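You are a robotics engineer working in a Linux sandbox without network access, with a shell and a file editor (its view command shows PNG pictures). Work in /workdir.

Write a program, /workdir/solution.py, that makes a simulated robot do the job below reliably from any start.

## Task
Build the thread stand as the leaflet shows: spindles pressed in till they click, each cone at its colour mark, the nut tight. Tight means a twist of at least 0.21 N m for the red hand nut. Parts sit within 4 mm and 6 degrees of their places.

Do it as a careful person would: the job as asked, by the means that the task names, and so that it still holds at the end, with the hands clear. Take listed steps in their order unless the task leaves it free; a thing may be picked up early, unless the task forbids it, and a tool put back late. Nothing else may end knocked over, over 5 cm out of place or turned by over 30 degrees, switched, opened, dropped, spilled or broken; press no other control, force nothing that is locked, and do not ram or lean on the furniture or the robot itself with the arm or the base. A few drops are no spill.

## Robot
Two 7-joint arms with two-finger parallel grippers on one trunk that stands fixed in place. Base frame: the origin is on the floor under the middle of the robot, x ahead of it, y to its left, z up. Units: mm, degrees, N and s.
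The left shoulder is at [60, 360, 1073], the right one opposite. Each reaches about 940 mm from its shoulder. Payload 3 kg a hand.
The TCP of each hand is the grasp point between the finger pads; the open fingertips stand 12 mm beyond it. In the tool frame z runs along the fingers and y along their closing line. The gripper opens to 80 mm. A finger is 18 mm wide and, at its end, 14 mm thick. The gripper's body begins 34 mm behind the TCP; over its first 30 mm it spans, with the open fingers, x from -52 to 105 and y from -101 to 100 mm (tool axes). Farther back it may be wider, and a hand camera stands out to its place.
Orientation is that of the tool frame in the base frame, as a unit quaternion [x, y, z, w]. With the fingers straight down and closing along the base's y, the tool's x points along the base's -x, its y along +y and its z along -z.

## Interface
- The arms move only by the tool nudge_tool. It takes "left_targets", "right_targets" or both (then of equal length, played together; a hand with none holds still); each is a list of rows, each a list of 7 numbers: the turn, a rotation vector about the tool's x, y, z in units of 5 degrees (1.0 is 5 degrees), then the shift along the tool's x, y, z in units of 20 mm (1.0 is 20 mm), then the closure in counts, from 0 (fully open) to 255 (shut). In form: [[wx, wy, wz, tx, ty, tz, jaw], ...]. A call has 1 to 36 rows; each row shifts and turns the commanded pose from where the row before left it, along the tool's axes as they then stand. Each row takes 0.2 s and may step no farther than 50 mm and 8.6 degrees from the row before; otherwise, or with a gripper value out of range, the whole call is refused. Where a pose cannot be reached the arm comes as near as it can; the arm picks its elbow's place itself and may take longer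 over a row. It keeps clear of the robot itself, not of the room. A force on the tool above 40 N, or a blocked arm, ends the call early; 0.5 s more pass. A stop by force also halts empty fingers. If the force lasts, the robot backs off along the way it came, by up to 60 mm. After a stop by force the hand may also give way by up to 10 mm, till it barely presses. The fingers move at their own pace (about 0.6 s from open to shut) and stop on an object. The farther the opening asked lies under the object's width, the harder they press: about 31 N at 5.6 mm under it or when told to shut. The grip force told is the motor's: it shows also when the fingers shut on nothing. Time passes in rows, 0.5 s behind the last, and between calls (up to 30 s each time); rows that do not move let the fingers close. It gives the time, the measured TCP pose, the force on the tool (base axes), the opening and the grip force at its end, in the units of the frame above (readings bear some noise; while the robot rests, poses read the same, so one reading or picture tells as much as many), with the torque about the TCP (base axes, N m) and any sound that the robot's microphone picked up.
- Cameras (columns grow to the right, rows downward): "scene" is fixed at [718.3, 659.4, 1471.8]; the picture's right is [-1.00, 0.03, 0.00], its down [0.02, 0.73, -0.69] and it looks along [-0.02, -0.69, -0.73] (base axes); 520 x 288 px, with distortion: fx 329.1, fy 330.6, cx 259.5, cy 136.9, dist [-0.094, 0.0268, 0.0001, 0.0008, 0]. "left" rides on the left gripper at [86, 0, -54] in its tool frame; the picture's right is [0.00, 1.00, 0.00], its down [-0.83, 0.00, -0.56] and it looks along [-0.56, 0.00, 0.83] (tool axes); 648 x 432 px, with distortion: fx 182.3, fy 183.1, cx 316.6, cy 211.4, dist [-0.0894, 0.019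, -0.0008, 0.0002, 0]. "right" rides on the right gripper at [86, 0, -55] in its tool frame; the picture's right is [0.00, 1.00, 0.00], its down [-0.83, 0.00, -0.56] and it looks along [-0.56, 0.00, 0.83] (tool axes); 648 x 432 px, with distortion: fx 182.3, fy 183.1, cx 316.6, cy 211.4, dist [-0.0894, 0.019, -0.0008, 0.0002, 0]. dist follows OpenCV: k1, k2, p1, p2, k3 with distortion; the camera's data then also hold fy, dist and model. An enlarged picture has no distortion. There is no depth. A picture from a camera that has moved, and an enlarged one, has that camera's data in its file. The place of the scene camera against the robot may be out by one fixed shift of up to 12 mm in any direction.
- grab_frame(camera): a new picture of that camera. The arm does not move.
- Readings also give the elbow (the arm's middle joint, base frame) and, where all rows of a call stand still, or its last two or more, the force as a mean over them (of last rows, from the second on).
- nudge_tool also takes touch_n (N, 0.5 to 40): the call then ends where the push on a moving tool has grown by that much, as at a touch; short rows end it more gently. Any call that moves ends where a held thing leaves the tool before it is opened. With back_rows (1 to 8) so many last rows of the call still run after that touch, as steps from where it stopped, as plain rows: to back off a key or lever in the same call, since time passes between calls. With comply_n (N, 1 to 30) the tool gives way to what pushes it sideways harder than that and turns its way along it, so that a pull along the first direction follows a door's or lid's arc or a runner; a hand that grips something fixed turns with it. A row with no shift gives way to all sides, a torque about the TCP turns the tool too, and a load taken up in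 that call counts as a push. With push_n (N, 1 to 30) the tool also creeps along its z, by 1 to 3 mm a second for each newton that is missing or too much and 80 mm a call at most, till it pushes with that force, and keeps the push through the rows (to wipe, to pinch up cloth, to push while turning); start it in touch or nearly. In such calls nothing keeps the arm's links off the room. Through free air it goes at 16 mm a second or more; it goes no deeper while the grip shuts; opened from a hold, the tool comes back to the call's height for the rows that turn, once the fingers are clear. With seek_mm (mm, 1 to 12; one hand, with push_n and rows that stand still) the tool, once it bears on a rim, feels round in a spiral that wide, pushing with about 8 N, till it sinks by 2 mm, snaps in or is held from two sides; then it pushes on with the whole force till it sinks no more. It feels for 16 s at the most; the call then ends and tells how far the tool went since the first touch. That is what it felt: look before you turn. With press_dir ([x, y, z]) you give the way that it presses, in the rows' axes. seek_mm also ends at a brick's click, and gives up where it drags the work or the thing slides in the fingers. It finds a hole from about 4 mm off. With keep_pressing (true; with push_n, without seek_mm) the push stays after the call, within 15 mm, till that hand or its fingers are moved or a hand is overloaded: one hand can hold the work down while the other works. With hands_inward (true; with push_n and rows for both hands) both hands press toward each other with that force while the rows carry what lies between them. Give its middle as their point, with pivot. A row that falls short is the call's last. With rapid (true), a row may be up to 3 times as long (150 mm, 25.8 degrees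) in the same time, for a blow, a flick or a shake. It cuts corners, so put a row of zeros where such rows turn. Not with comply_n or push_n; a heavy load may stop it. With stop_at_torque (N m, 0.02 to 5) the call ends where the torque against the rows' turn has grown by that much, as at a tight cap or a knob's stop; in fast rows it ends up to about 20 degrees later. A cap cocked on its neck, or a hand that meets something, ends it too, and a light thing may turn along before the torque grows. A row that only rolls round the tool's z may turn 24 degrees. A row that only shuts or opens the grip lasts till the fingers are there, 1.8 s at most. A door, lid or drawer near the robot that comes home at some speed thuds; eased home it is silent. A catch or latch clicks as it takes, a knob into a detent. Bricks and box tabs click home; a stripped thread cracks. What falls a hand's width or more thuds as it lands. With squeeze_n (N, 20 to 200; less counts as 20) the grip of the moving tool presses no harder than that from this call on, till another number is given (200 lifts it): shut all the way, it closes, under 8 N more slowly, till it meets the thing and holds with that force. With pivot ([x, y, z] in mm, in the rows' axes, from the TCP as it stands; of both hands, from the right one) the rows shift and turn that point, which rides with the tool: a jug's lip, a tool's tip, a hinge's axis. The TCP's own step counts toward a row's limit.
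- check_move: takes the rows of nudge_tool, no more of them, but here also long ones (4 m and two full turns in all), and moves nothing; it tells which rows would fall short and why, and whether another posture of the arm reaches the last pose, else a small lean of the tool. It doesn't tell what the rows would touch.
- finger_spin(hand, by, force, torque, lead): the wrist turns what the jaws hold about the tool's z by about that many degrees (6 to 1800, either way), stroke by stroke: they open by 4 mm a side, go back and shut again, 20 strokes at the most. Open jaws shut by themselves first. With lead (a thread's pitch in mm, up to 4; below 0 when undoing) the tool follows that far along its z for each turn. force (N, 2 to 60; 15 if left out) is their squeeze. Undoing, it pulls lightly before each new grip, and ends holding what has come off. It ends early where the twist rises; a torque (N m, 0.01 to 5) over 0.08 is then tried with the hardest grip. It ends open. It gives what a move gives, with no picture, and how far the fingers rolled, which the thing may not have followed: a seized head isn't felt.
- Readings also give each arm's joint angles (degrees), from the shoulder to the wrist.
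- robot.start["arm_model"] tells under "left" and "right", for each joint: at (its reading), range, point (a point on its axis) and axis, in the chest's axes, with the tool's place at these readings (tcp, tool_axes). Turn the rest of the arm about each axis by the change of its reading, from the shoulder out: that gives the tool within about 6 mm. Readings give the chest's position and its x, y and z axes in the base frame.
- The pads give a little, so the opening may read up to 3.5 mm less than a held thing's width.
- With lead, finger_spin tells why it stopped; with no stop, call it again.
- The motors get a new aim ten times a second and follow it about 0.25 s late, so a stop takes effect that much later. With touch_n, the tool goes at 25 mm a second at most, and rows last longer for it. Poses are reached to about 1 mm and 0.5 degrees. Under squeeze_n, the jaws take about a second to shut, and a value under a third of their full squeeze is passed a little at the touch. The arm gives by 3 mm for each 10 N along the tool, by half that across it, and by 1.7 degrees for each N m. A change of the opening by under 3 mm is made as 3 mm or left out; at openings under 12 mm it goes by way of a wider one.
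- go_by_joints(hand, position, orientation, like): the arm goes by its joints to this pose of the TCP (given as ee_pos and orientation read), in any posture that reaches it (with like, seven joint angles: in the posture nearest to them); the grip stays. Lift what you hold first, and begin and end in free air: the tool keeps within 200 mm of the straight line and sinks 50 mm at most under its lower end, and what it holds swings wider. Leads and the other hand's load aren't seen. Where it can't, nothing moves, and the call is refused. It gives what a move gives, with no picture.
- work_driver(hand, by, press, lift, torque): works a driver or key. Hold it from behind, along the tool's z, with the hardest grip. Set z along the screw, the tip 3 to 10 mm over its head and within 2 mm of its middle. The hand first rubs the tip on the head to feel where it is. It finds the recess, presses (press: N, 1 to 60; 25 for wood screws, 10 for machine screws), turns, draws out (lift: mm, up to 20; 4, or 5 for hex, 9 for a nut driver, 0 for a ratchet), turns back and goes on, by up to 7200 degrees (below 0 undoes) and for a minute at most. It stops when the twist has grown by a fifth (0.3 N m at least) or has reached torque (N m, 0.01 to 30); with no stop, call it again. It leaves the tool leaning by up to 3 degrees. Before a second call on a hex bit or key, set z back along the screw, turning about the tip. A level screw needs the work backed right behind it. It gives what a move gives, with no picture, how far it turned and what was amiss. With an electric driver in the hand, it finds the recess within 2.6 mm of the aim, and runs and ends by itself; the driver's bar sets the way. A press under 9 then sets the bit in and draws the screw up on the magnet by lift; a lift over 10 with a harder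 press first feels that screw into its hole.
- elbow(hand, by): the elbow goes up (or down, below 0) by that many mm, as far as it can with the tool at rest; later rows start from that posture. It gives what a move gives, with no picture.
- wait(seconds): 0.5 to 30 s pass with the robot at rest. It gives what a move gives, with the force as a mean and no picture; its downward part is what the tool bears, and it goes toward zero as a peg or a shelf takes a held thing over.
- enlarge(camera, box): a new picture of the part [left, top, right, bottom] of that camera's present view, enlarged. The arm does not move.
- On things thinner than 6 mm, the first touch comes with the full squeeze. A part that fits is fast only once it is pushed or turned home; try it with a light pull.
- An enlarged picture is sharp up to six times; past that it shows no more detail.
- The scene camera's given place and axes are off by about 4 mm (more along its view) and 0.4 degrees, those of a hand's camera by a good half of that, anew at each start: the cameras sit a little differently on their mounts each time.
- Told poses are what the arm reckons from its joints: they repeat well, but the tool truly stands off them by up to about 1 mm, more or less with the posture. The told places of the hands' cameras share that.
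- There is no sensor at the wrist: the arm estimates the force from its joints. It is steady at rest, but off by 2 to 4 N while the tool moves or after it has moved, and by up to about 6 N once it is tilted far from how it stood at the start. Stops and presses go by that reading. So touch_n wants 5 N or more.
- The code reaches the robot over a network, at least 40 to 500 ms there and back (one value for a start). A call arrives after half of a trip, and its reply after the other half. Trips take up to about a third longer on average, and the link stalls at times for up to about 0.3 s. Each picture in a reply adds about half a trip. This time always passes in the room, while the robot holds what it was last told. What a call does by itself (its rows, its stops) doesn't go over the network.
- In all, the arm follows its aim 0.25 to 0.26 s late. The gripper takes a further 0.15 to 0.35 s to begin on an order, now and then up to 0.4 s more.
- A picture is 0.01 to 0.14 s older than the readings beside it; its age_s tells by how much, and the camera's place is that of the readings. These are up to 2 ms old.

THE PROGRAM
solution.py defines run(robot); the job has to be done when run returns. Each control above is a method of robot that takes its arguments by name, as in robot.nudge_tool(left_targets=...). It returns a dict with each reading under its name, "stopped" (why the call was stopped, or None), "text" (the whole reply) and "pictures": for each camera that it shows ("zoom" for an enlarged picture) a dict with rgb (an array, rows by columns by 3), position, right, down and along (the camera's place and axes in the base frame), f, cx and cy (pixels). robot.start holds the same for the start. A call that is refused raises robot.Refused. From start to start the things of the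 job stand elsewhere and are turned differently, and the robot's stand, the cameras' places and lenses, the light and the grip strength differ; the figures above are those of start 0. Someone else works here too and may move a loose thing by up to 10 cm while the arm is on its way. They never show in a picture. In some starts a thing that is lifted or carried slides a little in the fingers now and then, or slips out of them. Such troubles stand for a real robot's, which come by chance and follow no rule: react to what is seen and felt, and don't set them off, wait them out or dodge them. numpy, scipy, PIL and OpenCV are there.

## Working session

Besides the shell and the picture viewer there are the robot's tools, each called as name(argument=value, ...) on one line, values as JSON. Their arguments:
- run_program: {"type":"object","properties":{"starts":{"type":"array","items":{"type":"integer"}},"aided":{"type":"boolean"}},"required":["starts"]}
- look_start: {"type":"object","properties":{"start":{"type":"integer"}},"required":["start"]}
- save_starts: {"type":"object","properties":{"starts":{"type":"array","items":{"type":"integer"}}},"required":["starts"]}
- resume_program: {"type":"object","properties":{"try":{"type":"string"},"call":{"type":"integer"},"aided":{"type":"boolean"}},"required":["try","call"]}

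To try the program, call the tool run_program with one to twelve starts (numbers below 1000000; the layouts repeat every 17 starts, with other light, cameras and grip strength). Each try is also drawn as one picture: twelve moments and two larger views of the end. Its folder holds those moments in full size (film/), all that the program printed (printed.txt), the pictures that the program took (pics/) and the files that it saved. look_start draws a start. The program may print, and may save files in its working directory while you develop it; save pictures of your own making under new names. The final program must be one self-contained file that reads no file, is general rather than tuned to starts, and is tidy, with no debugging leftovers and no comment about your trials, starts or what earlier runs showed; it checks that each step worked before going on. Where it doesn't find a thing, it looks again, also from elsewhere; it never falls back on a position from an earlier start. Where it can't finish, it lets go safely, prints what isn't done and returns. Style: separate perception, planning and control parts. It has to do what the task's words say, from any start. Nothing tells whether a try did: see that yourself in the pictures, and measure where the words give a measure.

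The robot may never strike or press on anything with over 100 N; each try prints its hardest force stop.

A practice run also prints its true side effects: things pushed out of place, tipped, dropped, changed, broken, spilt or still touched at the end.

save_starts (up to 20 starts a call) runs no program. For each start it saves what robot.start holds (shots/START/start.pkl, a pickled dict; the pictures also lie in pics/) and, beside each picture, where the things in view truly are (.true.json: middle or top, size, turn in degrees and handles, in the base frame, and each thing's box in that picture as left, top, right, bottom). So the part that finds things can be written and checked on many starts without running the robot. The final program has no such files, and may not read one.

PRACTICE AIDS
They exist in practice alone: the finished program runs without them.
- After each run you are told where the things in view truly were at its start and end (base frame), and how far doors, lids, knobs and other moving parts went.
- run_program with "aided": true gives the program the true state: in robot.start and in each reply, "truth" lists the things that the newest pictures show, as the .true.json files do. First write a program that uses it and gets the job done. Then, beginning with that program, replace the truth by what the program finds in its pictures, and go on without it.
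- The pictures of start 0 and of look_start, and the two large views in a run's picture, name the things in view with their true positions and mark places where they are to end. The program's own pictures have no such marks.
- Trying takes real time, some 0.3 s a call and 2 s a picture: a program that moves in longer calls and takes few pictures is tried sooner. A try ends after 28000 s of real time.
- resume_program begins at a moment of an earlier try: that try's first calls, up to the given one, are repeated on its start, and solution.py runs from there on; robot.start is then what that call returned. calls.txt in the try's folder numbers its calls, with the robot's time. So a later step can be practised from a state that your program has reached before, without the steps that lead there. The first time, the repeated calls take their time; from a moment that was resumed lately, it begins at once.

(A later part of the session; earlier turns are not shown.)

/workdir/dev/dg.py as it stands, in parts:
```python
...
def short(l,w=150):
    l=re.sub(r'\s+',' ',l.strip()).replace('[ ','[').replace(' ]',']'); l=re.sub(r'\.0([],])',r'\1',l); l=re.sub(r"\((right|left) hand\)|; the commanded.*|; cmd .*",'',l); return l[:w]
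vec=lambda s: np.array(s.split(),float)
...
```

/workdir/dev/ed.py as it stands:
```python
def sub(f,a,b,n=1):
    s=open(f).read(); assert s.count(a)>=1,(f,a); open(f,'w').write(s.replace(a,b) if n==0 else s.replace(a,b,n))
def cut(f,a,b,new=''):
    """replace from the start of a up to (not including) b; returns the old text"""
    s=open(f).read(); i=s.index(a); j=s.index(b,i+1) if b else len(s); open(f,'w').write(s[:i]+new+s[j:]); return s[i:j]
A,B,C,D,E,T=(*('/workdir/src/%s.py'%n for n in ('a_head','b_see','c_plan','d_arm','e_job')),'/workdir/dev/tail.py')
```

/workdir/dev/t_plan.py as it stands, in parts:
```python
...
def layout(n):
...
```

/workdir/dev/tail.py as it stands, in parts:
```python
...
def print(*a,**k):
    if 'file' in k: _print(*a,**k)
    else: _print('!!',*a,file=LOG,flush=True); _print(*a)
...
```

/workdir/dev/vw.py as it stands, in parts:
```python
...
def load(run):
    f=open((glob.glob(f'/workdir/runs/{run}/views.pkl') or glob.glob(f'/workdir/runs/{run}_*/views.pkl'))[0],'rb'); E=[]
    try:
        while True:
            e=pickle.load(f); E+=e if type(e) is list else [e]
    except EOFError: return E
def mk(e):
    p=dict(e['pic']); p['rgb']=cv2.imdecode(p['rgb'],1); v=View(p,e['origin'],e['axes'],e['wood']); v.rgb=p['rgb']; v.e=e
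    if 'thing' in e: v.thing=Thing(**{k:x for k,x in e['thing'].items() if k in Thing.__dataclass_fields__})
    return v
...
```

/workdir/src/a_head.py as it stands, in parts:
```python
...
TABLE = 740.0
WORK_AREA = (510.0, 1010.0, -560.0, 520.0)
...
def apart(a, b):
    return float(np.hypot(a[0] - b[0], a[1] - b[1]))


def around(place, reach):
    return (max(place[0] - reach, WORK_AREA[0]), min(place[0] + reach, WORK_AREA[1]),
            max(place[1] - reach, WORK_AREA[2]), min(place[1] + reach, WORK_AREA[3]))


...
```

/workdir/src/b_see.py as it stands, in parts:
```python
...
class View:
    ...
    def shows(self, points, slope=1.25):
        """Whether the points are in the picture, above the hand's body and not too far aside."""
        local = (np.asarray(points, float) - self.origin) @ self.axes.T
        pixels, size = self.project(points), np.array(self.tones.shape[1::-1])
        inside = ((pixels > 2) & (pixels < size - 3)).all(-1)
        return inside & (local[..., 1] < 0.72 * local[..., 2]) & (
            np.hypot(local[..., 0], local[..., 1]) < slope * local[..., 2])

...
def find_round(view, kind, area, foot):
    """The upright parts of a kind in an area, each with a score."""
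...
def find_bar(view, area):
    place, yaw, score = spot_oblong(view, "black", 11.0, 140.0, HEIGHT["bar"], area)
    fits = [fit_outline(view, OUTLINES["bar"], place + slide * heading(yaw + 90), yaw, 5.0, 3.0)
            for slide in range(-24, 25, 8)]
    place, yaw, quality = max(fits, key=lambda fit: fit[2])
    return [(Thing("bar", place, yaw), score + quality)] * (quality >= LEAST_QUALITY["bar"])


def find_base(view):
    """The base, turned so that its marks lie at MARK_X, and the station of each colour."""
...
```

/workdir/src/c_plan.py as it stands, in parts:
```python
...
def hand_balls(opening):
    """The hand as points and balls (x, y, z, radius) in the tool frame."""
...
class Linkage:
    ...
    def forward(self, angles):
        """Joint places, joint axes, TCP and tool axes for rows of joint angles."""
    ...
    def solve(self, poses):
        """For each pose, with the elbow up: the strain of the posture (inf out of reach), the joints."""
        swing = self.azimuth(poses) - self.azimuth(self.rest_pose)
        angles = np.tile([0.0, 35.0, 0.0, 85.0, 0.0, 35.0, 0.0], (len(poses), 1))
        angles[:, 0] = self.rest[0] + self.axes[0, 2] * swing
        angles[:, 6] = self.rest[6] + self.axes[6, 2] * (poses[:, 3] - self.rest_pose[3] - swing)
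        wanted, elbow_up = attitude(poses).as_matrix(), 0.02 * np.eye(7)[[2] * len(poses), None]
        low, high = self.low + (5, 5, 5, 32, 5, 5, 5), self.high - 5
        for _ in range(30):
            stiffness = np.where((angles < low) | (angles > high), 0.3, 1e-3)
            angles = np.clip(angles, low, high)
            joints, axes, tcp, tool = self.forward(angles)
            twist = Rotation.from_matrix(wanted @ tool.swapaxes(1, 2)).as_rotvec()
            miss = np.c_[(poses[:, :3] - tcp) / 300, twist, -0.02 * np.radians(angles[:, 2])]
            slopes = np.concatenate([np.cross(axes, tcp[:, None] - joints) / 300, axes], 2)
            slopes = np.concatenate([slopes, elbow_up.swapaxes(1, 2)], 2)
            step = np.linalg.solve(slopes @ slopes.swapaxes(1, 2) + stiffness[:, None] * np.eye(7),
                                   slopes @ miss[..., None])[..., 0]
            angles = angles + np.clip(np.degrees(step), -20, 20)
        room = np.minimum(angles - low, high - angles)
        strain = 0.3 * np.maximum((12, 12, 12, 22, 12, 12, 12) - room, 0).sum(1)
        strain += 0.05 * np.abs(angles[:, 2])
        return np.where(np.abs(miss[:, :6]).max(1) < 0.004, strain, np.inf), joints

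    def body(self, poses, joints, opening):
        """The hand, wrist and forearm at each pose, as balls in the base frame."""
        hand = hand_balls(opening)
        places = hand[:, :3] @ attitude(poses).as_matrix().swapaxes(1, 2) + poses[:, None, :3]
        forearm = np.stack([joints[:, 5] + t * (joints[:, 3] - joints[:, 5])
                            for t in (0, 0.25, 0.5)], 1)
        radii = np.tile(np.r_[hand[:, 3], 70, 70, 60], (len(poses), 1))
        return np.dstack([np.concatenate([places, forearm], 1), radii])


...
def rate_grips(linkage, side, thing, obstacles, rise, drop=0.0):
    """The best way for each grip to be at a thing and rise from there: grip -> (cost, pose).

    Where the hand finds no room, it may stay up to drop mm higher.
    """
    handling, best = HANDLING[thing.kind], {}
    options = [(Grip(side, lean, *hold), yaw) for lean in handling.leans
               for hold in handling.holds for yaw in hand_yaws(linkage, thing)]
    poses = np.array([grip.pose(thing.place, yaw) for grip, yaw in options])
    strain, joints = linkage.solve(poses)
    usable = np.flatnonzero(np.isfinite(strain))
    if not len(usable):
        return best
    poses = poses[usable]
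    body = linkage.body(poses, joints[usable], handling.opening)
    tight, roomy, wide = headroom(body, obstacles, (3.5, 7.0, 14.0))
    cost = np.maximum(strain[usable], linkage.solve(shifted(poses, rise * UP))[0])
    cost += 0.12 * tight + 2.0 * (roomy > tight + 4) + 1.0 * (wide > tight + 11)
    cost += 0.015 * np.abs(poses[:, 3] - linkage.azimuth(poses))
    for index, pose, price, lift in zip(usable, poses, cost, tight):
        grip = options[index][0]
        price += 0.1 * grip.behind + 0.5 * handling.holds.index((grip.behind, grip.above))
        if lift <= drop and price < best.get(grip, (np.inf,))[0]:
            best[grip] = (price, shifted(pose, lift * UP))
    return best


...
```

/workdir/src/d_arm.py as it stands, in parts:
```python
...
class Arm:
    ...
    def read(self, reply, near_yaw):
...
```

```bash
cd /workdir && f() { grep -n -E "$2" runs/$1/log.txt | head -1 | cut -d: -f1; }; s() { n=$(f "$1" "$2"); sed -n "$((n-$3)),$((n+$4))p" runs/$1/log.txt | sed -E "s/  +/ /g; s/\[ /[/g; s/ \]/]/g; s/\.0([],])/\1/g; s/ F \[[^]]*\] T [-0-9.]*//" | cut -c1-150; echo; }; s 019_start3 "did not close" 9 7; s 019_start3 "left the tool" 3 14; s 019_start6 "left the tool" 2 5; s 019_start8 "out of reach" 5 0; python3 -c "
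import pickle; s=pickle.load(open('shots/0/start.pkl','rb')); print(s['arm_model']['right']['range'],s['arm_model']['left']['range'])"
```

```text
 210 l grip 44 43.6 [479.1 439.3 1059.8 -0. 20.1] 
 211 l [711.2 118. 875. -20. 35.] e [-0.8 -0.2 -0.6 -0. -0.3] g 43.6 
 survey 54 p0 h4 s0 c4 n1 b3 m1
 see 55 holder [711.3 117.5 740.] d [-0.5 -0.2 0.] yaw 0.0 q 0.78 [([711, 118], [740, 774], -76, 0)]
 214 l [710.8 117.3 875. -20. 35.] e [0.3 -0.2 -0.8 -0. -0.3] g 43.6 
 215 l [710.8 117.3 766. -20. 35.] e [1.1 -0.3 -0.1 -0. -0.3] g 43.6 touch 
 216 l grip 0.0 0.0 [711.9 117. 766. -20. 34.7] 
 217 l grip 44 43.7 [711.9 117. 766. -20. 34.7] 
 218 l [710.8 117.3 875. -20. 35.] e [1.5 -0.5 -0.4 -0. -0.] g 43.7 
!! the fingers did not close on the holder
RECOVER []
PICK holder [710.8 117.3 740.] Grip(side='left', lean=35, behind=0, above=26) [710.8 117.3 766. -20. 35.] -> [842.3 119.8 819.3 -15.5 35.]
 219 l grip 44 43.7 [712.3 116.7 874.5 -20. 35.] 
 220 l [710.8 117.3 875. -20. 35.] e [0.2 -0.6 -0.3 -0. -0.] g 43.7 
 survey 56 p0 h4 s0 c4 n1 b3 m1
!! the holder is no longer where it was
RECOVER []

 299 l [778.7 223.6 828. -10. 40.] e [-0.2 -0.1 0.3 0. 0.] g 55.7 touch 
 300 l grip 0.0 40.4 [778.1 223.4 828.4 -10. 40.1] 
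 301 l [778.7 223.6 838.4 -10. 40.] e [-0.4 -0.3 0.3 0. 0.] g 40.4 
 302 l [776.1 -102.1 958.3 -30.5 40.] e [1.7 326.1 -16.5 20.5 0.] g 0.0 ['stopped in row 5 (left hand): the held thing left the tool; the commanded po
!! the hand was stopped on its way
 303 l grip 40.0 40.0 [777.7 223.8 942. -10. 40.] 
 304 l [740.4 230.9 980. -10.8 35.] e [-0.2 -0.1 0.1 0.1 0.1] g 40.0 
 survey 79 p0 h0 s2 c4 n1 b2 m1
RECOVER []
PICK yellow cone [785. 224.3 740.] Grip(side='left', lean=40, behind=0, above=88) [785. 224.3 828. -10. 40.] -> [818.5 -127. 870. -30.5 40.]
 306 l grip 56 56.0 [740.2 230.7 980.1 -10.6 35.1] 
 307 l [785. 224.3 876.7 -10. 40.] e [-0. 0. 0.3 0.2 -0.2] g 56.0 
 survey 80 p0 h0 s2 c4 n1 b2 m1
 see 81 yellow cone [784.4 224.3 740.] d [-0.4 -0.4 0.] yaw 0.0 q 0.82 [([784, 224], [740, 848], -120, 0)]
 310 l [784. 223.9 876.7 -10. 40.] e [-0.2 -0.6 -0.2 0.2 -0.2] g 56.0 
 311 l [784. 223.9 828. -10. 40.] e [0.1 0.2 0. -0.1 0.] g 56.0 touch 
 312 l grip 0.0 40.9 [784.2 224. 828.2 -10.2 40.] 
 313 l [784. 223.9 838.2 -10. 40.] e [0.1 0.5 0.4 -0.3 0.] g 40.9 

 26 r [858.7 -414.6 833. -5. 50.] e [-0.9 -0.3 -0.7 0. 0.1] g 23.7 touch 
 27 r grip 0.0 9.2 [857.8 -414.8 832.3 -5. 50.1] 
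 28 r [858.7 -414.6 877.3 -5. 50.] e [-0.6 -0.4 -10.5 0. 0.2] g 0.0 ['stopped in row 7 (right hand): the held thing left the tool; the commanded pose 
!! the hand was stopped on its way
 29 r grip 40.0 40.0 [858. -415.1 866.7 -5. 50.1] 
 30 r [820.1 -412.5 980. -3.9 35.] e [0.3 -0.1 0.2 -0. 0.1] g 40.0 
 survey 11 p4 h4 s4 c4 n1 b1 m1
RECOVER []

 158 r [619.6 -303.9 767. 0. 20.] e [-0.5 0.6 -0.6 -0. 0.4] g 54.5 
 159 r [778.2 -53.5 887. 15. 20.4] e [0.4 -0.2 0.5 -0.4 -0.] g 54.5 
 see 41 plate [1.5 -0. -17.] d [-0.7 -0.1 0.] yaw 0.0 q 0.74 []
 held black cone plate true centre in hand frame [0.3 -0.4 -11.5] model [1.4 -0. -12.] tilt 0
 see 42 spindle [827.9 -40.2 756.] d [1.9 0. 0.] yaw 10.0 q 0.78 []
 162 r [829.1 -40.3 885. 15. 20.4] e [-11.4 -3.3 -0.1 0.1 0.] g 54.5 ['right hand out of reach, approached as far as the arm can: row 2 (row 2: joint 

[[-164.0, 164.0], [-99.0, 99.0], [-164.0, 164.0], [6.0, 174.0], [-164.0, 164.0], [-33.0, 179.0], [-209.0, 119.0]] [[-164.0, 164.0], [-99.0, 99.0], [-164.0, 164.0], [6.0, 174.0], [-164.0, 164.0], [-33.0, 179.0], [-209.0, 119.0]]
```

```bash
cd /workdir && cat > solution.py <<'EOF'
def run(robot):
    s=robot.start
    f=open('log.txt','w')
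    def show(r): print([l for l in r['text'].split('\n') if l.startswith(('right_joint','right_elbow','right_ee')) or 'elbow' in l and not l.startswith('left')],file=f)
    show(s)
    for by in (60,60,-60):
        show(robot.elbow(hand='right',by=by))
EOF
```

```text
(no output)
```

resume_program(try="019_start8", call=159, aided=true)

```text
start 8: the program ran to its end; ended at 357 s after 3 calls; force stops 0; side effects: ts plate1 is still touched; picture: runs/020_start8/film.png
truly, at the start (base frame, mm): stand base middle [811.0, 9.0, 762.0], turned -80.0 degrees; black cone plate middle [606.0, -189.0, 745.0], turned -90.0 degrees; cone holder middle [628.0, 90.0, 757.0], turned -61.0 degrees; red thread cone middle [581.0, 308.0, 794.0], turned -101.0 degrees; black cone plate middle [620.0, -304.0, 745.0], turned -83.0 degrees; cone holder middle [686.0, 49.0, 757.0], turned -78.0 degrees; white thread cone middle [839.0, 234.0, 794.0], turned -91.0 degrees; black cone plate middle [685.0, -218.0, 745.0], turned -96.0 degrees; cone holder middle [642.0, -39.0, 757.0], turned -94.0 degrees; blue thread cone middle [881.0, 317.0, 794.0], turned -78.0 degrees; black cone plate middle [736.0, -343.0, 745.0], turned -80.0 degrees; cone holder middle [623.0, -125.0, 757.0], turned -100.0 degrees; yellow thread cone middle [720.0, 243.0, 794.0], turned -79.0 degrees; square mast middle [834.0, -220.0, 851.0], turned -92.0 degrees; thread guide bar middle [563.0, -5.0, 746.0], turned -84.0 degrees; spindle middle [833.0, -265.0, 795.0], turned -92.0 degrees
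truly, at the end (base frame, mm): stand base middle [811.0, 9.0, 762.0], turned -80.0 degrees; black cone plate middle [810.0, 62.0, 777.0], turned -60.0 degrees; cone holder middle [628.0, 90.0, 757.0], turned -61.0 degrees; red thread cone middle [581.0, 308.0, 794.0], turned -101.0 degrees; black cone plate middle [779.0, -54.0, 875.0], turned -69.0 degrees; cone holder middle [686.0, 49.0, 757.0], turned -78.0 degrees; white thread cone middle [839.0, 234.0, 794.0], turned -91.0 degrees; black cone plate middle [798.0, 133.0, 777.0], turned -71.0 degrees; cone holder middle [642.0, -39.0, 757.0], turned -94.0 degrees; blue thread cone middle [881.0, 317.0, 794.0], turned -78.0 degrees; black cone plate middle [736.0, -343.0, 745.0], turned -80.0 degrees; cone holder middle [623.0, -125.0, 757.0], turned -100.0 degrees; yellow thread cone middle [720.0, 243.0, 794.0], turned -79.0 degrees; square mast middle [834.0, -220.0, 851.0], turned -92.0 degrees; thread guide bar middle [563.0, -5.0, 746.0], turned -84.0 degrees; spindle middle [841.0, -111.0, 806.0], turned -117.0 degrees
```

```bash
cd /workdir && cat runs/020_start8/log.txt; grep -E "^ +[0-9]+ r \[" runs/019_start8/log.txt | awk '{print $1,$3,$4,$5,$6,$7,$8}' | sed -n '1,200p' | awk 'NR%1==0' | tr -d '[]' | awk '{k=int($2/30)" "int($3/30); if(k!=p) print $1": "$2,$3,$4,$5,$6; p=k}' | tr '\n' ';'
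```

```text
['right_ee_pos: [778.4, -54.0, 887.4]', 'right_joint angles: [163.6, -63.7, -122.8, 80.7, -70.3, 49.6, -137.9]', 'right_elbow: [370.0, -379.0, 1173.0]']
['right_ee_pos: [778.4, -54.0, 887.4]', 'right_joint angles: [163.6, -63.7, -122.8, 80.7, -70.3, 49.6, -137.9]', 'right_elbow: [370.0, -379.0, 1173.0]']
['right_ee_pos: [778.4, -54.0, 887.4]', 'right_joint angles: [163.6, -63.7, -122.8, 80.7, -70.3, 49.6, -137.9]', 'right_elbow: [370.0, -379.0, 1173.0]']
['right_ee_pos: [778.1, -54.3, 887.1]', 'right_joint angles: [156.8, -79.0, -103.5, 80.2, -90.8, 63.4, -135.7]', 'right_elbow: [380.0, -410.0, 1115.0]']
2: 620. -230. 1020. 0. 30.;9: 790.2 -332.8 1030. 2.1 35.;11: 480. -440. 1060. 0. 20.;17: 785.1 -6.1 1000. 26. 35.;22: 827.2 -398.6 873.7 -55. 40.;30: 775.1 117.6 873.9 35. 39.9;33: 797.3 132.8 871.9 35. 39.9;44: 776.7 118.5 884.7 35. 39.9;47: 829.1 -353.5 873.7 -55. 30.;54: 786.1 48.5 874. 30. 29.7;57: 809.5 61.6 872. 30. 29.7;66: 787.8 49. 884.7 30. 29.7;69: 830.9 -309.1 909. 5. 35.;76: 802.6 -49.4 874.3 20. 35.2;79: 828.3 -40.3 872.3 20. 35.2;89: 804.6 -48.6 884.7 20. 35.2;92: 832.8 -263.9 955.7 10. 50.;99: 814.5 -104.2 872.8 -15. 49.9;102: 841.1 -111.4 870.8 -15. 49.9;110: 817.2 -104.7 884.7 -15. 49.9;112: 480. -440. 1060. 0. 20.;151: 619.2 -304.5 779.4 0. 20.;159: 778.2 -53.5 887. 15. 20.4;162: 829.1 -40.3 885. 15. 20.4;
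```

```bash
cd /workdir && python3 - <<'EOF'
exec(open('/workdir/dev/ed.py').read())
sub(C,'np.where(np.abs(miss[:, :6]).max(1) < 0.004, strain, np.inf), joints','np.where(np.abs(miss[:, :6]).max(1) < 0.004, strain, np.inf), angles')
sub(C,'def body(self, poses, joints, opening):','def body(self, poses, angles, opening):')
sub(C,'        hand = hand_balls(opening)\n','        hand, joints = hand_balls(opening), self.forward(angles)[0]\n')
sub(C,'strain, joints = linkage.solve(poses)','strain, angles = linkage.solve(poses)')
sub(C,'joints[usable], handling','angles[usable], handling')
sub(C,'(inf out of reach), the joints."""','(inf out of reach), its angles."""')
import sys; sys.argv=['x']
exec(open('dev/t_plan.py').read())
sc,L=layout(8); r=L['right']
P=np.array([[480,-440,1060,0,20],[560,-620,1060,-30,10],[600,-650,1060,-30,0],[620,-230,1020,0,30],[680,-230,1020,0,20],[620,-304,757,0,20],[620,-304,880,0,20],[580,-200,757,10,20],[580,-200,880,10,20],[580,-200,880,10,40],[560,-144,1000,0,40],[560,-144,1000,90,40],[650,0,880,20,35],[830,-40,885,15,20],[830,-40,885,15,40],[830,-330,880,0,50],[830,-330,1000,0,50]],float)
s,a=r.solve(P)
for p,x,y in zip(P,s,a): print(p,'%.1f'%x,y)
EOF
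```

```text
[ 480. -440. 1060.    0.   20.] 4.1 [ -11.7  -29.     0.3  155.8    7.3   33.8 -196.8]
[ 560. -620. 1060.  -30.   10.] 0.0 [ -27.4   -1.3    0.   124.7   -0.6   46.6 -177. ]
[ 600. -650. 1060.  -30.    0.] 0.0 [ -28.2   11.7    0.   104.9    0.    63.3 -178.2]
[ 620. -230. 1020.    0.   30.] 0.0 [  11.7   -0.3   -0.   137.6  -24.1   14.3 -146.4]
[ 680. -230. 1020.    0.   20.] 0.0 [  12.2    9.8   -0.   120.3   -8.2   30.6 -161.5]
[ 620. -304.  757.    0.   20.] 0.3 [  10.4   35.9   -6.6  132.2  -13.7   -8.1 -160.4]
[ 620. -304.  880.    0.   20.] 0.0 [   4.5   16.2   -0.2  137.5  -12.6    6.5 -163.4]
[ 580. -200.  757.   10.   20.] 0.5 [  24.5   34.8   -9.7  135.5  -17.2  -10.2 -155.1]
[ 580. -200.  880.   10.   20.] 0.0 [  15.1   14.1   -0.2  140.8  -17.7    5.4 -157.7]
[ 580. -200.  880.   10.   40.] 4.0 [  25.    20.3   -2.8  147.7   15.2  -28.1 -183.4]
[ 560. -144. 1000.    0.   40.] 0.0 [ 19.2  -1.8   0.  140.2 -75.6  12.6 -89.8]
[ 560. -144. 1000.   90.   40.] inf [ -68.1   95.4   97.1  129.9  -71.2   63.9 -209.4]
[650.   0. 880.  20.  35.] 0.8 [  43.3   33.6  -15.9  115.9  -27.7   -3.3 -139.2]
[830. -40. 885.  15.  20.] 0.0 [  22.9   56.8   -0.    64.1   -4.2   39.3 -169.3]
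[830. -40. 885.  15.  40.] 0.2 [  23.8   53.    -3.3   80.5  -19.     7.1 -154.2]
[ 830. -330.  880.    0.   50.] 0.9 [   5.3   46.5   -2.4  102.2    5.4  -18.6 -181.5]
[ 830. -330. 1000.    0.   50.] 0.3 [   7.1   32.3   -5.8  105.9   -2.2   -8.  -174.1]
```

```bash
cd /workdir && cat > dev/t_wide.py <<'EOF'
import sys,multiprocessing as mp; a=sys.argv[1:]; sys.argv=['x']
exec(open('/workdir/dev/vw.py').read())
KINDS=a[0].split(',')
def kind(n): return next((k for k,w in (('plate','plate'),('holder','holder'),('cone','thread cone'),('nut','nut'),('bar','bar'),('mast','mast'),('spindle','spindle'),('base','base')) if w in n),'')
def job(run):
    out=[];good=[]
    for i,e in enumerate(load(run)):
        if e['pic'].get('dist') is None or np.ndim(e['wood'])==0: continue
        v=mk(e); T=[t for t in e['truth']]
        for k in KINDS:
            F=find_bar(v,WORK_AREA) if k=='bar' else [(r[0],0) for r in [find_base(v)] if r] if k=='base' else find_round(v,k,around(v.origin,330),TABLE)
            tt=[t for t in T if kind(t['name'])==k]
            for f,s in F:
                d=min([apart(t['centre'],f.place) for t in tt if t['foot_top_z'][0]<742],default=99)
                if d>8: out.append(f'{run}:{i} FALSE {k} {f.place[:2].round()} d{d:.0f} s{s:.2f}')
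                else: good.append(s)
            for t in tt:
                p=np.array(t['centre'])
                if t['foot_top_z'][0]<742 and v.shows(p,0.9) and not any(apart(f.place,p)<=8 for f,s in F): out.append(f'{run}:{i} miss {k} {p[:2]} cam {v.origin.round()}')
    return out,good
if __name__=='__main__':
    runs=[d.split('/')[-1] for x in a[1:] for d in sorted(glob.glob('/workdir/runs/'+x+'*'))]
    with mp.Pool(2) as p: R=p.map(job,runs)
    O=sum((r[0] for r in R),[]); G=sum((r[1] for r in R),[])
    print(len(G),'good; scores',np.percentile(G,[0,5,50]),'false',sum('FALSE' in o for o in O),'miss',sum('miss' in o for o in O)); print('\n'.join(O[:int(os.environ.get('N',14))]))
EOF
time N=30 python3 dev/t_wide.py bar 019_start9 019_start3
```

```text
15 good; scores [0.92 0.98 1.23] false 10 miss 11
019_start9:9 FALSE bar [ 743. -306.] d362 s0.62
019_start9:54 FALSE bar [600.  74.] d48 s0.83
019_start9:54 miss bar [601.  26.] cam [708. 108. 968.]
019_start9:67 FALSE bar [599.  91.] d65 s0.80
019_start9:67 miss bar [601.  26.] cam [706.  38. 903.]
019_start9:98 FALSE bar [591.  97.] d72 s0.97
019_start9:98 miss bar [601.  26.] cam [598.  62. 875.]
019_start9:99 FALSE bar [588.  88.] d63 s0.78
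019_start9:104 FALSE bar [591.  97.] d72 s0.98
019_start9:104 miss bar [601.  26.] cam [598.  63. 874.]
019_start9:108 FALSE bar [591.  96.] d71 s0.96
019_start9:108 miss bar [601.  26.] cam [599.  63. 874.]
019_start9:109 FALSE bar [591.  96.] d71 s0.93
019_start9:109 miss bar [601.  26.] cam [599.  63. 874.]
019_start3:9 FALSE bar [ 670. -383.] d407 s0.63
019_start3:29 FALSE bar [986. -14.] d379 s0.75
019_start3:62 miss bar [608.  19.] cam [792.   6. 911.]
019_start3:67 miss bar [608.  19.] cam [734. -69. 883.]
019_start3:72 miss bar [608.  19.] cam [711.  46. 897.]
019_start3:82 miss bar [608.  19.] cam [ 783.  202. 1072.]
019_start3:109 miss bar [608.  19.] cam [612. -12. 878.]
real	0m32.119s
user	0m53.744s
sys	0m2.996s
```

```bash
cd /workdir && ls && cat dev/mk.sh && wc -l src/* dev/tail.py && cat src/a_head.py
```

```text
__pycache__
dev
pics
runs
shots
solution.py
src
start0
tmp
#!/bin/bash
# usage: mk.sh [RESUME=path] [ONLY=list] [EXTRA=file]   (env)
cd /workdir
cat src/a_head.py src/b_see.py src/c_plan.py src/d_arm.py src/e_job.py > solution.py
if [ -z "$FINAL" ]; then
cat dev/tail.py >> solution.py
echo "RESUME='${RESUME}'; ONLY=[${ONLY}]" >> solution.py
[ -n "$EXTRA" ] && cat $EXTRA >> solution.py
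fi
python3 -m py_compile solution.py
  117 src/a_head.py
  376 src/b_see.py
  332 src/c_plan.py
  115 src/d_arm.py
  283 src/e_job.py
   97 dev/tail.py
 1320 total
"""Builds the thread stand: spindles, plates, holders, cones, mast, guide bar and hand nut.

The hands lean outward, camera on the far side, which gives them the reach for the stand.
A hand's pose is the array (x, y, z, yaw, lean); a thing's place is the middle of its foot.
"""
import itertools
from dataclasses import dataclass

import cv2
import numpy as np
from scipy.spatial.transform import Rotation

# ------------------------------------------------------------------ the kit (mm)
TABLE = 740.0
WORK_AREA = (510.0, 1010.0, -560.0, 520.0)
BASE_TOP, BOSS_TOP, SOCKET_TOP = 12.0, 32.0, 44.0
ROW_X, MARK_X = 8.0, -41.0
STATIONS = (124.0, 52.0, -52.0, -124.0)
COLOURS = ("red", "white", "blue", "yellow")
RACK_FLOOR, RACK_PITCH = 5.0, 45.0
SPINDLE_LOOSE, SPINDLE_HOME, MAST_HOME = 23.0, 16.0, 16.0
MAST_SHOULDER, MAST_TENON, BAR_SEAT = 189.0, 200.0, 190.0
THREAD_PITCH, TIGHT = 1.25, 0.21
HEIGHT = {"plate": 10.0, "holder": 34.0, "cone": 108.0, "nut": 16.0, "bar": 12.0,
          "spindle": 100.0, "mast": 213.0}
COUNT = {"plate": 4, "holder": 4, "spindle": 4, "cone": 4, "nut": 1, "bar": 1, "mast": 1}

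# Things are stacks of upright rounded prisms: x, y, half length, half width, radius, top.
SHAPES = {
    "plate": [(0, 0, 0, 0, 28, 10)],
    "holder": [(0, 0, 0, 0, 15, 34)],
    "cone": [(0, 0, 0, 0, 27, 35), (0, 0, 0, 0, 24, 70), (0, 0, 0, 0, 20.5, 98),
             (0, 0, 0, 0, 10, 108)],
    "nut": [(0, 0, 0, 0, 15, 16)],
    "bar": [(0, 0, 11, 140, 0, 13)],
    "spindle": [(0, 0, 0, 0, 5, 100)],
    "mast": [(0, 0, 8, 8, 0, MAST_SHOULDER), (0, 0, 5.5, 5.5, 0, MAST_TENON), (0, 0, 0, 0, 4, 213)],
    "rack": [(0, 0, 31, 115, 0, 25)],
    "base": [(0, 0, 55, 160, 0, BASE_TOP), (ROW_X, 0, 13.5, 13.5, 0, SOCKET_TOP),
             *((ROW_X, y, 0, 0, 12, BOSS_TOP) for y in STATIONS)],
}

# ------------------------------------------------------------------ the hand (tool frame, mm)
CAMERA_PLACE = np.array([85.5, 0.0, -54.3])
CAMERA_AXES = np.array([[0.0, 1.0, 0.0], [-0.8269, 0.0, -0.5624], [-0.5624, 0.0, 0.8269]])
FINGERTIP_DROP = 14.7
UP = np.array([0.0, 0.0, 1.0])


@dataclass(eq=False)
class Thing:
    kind: str
    place: np.ndarray
    yaw: float = 0.0
    colour: str = ""

    @property
    def name(self):
        return f"{self.colour} {self.kind}".strip()

    def point(self, x=0.0, y=0.0, z=0.0):
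        return self.place + turned((x, y, z), self.yaw)


def heading(yaw):
    return np.array([np.cos(np.radians(yaw)), np.sin(np.radians(yaw)), 0.0])


def turned(points, yaw):
    return Rotation.from_euler("z", yaw, degrees=True).apply(points)


def bearing(vector):
    return np.degrees(np.arctan2(vector[..., 1], vector[..., 0]))


def wrap(angle, period=360.0):
    return (angle + period / 2) % period - period / 2


def apart(a, b):
    return float(np.hypot(a[0] - b[0], a[1] - b[1]))


def around(place, reach):
    return (max(place[0] - reach, WORK_AREA[0]), min(place[0] + reach, WORK_AREA[1]),
            max(place[1] - reach, WORK_AREA[2]), min(place[1] + reach, WORK_AREA[3]))


def within(place, area):
    return area[0] < place[0] < area[1] and area[2] < place[1] < area[3]


def attitude(poses):
    yaw, lean = np.asarray(poses)[..., 3], np.asarray(poses)[..., 4]
    return Rotation.from_euler("ZYX", np.stack([yaw, -lean, 180 + 0 * yaw], -1), degrees=True)


def shifted(pose, shift):
    return pose + np.r_[shift, 0.0, 0.0]


def prisms(things, swell=0.0):
    """Rows of x, y, yaw, half length, half width, radius and top, in the base frame."""
    return np.array([(*thing.point(x, y)[:2], thing.yaw, length, width, radius + swell,
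                      thing.place[2] + top)
                     for thing in things
                     for x, y, length, width, radius, top in SHAPES[thing.kind]]).reshape(-1, 7)


def side_distance(points, prism):
    x, y, yaw, length, width, radius, _ = prism
    offset = points[..., :2] - (x, y)
    along, across = (np.abs(offset @ heading(yaw + turn)[:2]) for turn in (0, 90))
    return np.hypot(np.maximum(along - length, 0), np.maximum(across - width, 0)) - radius
```

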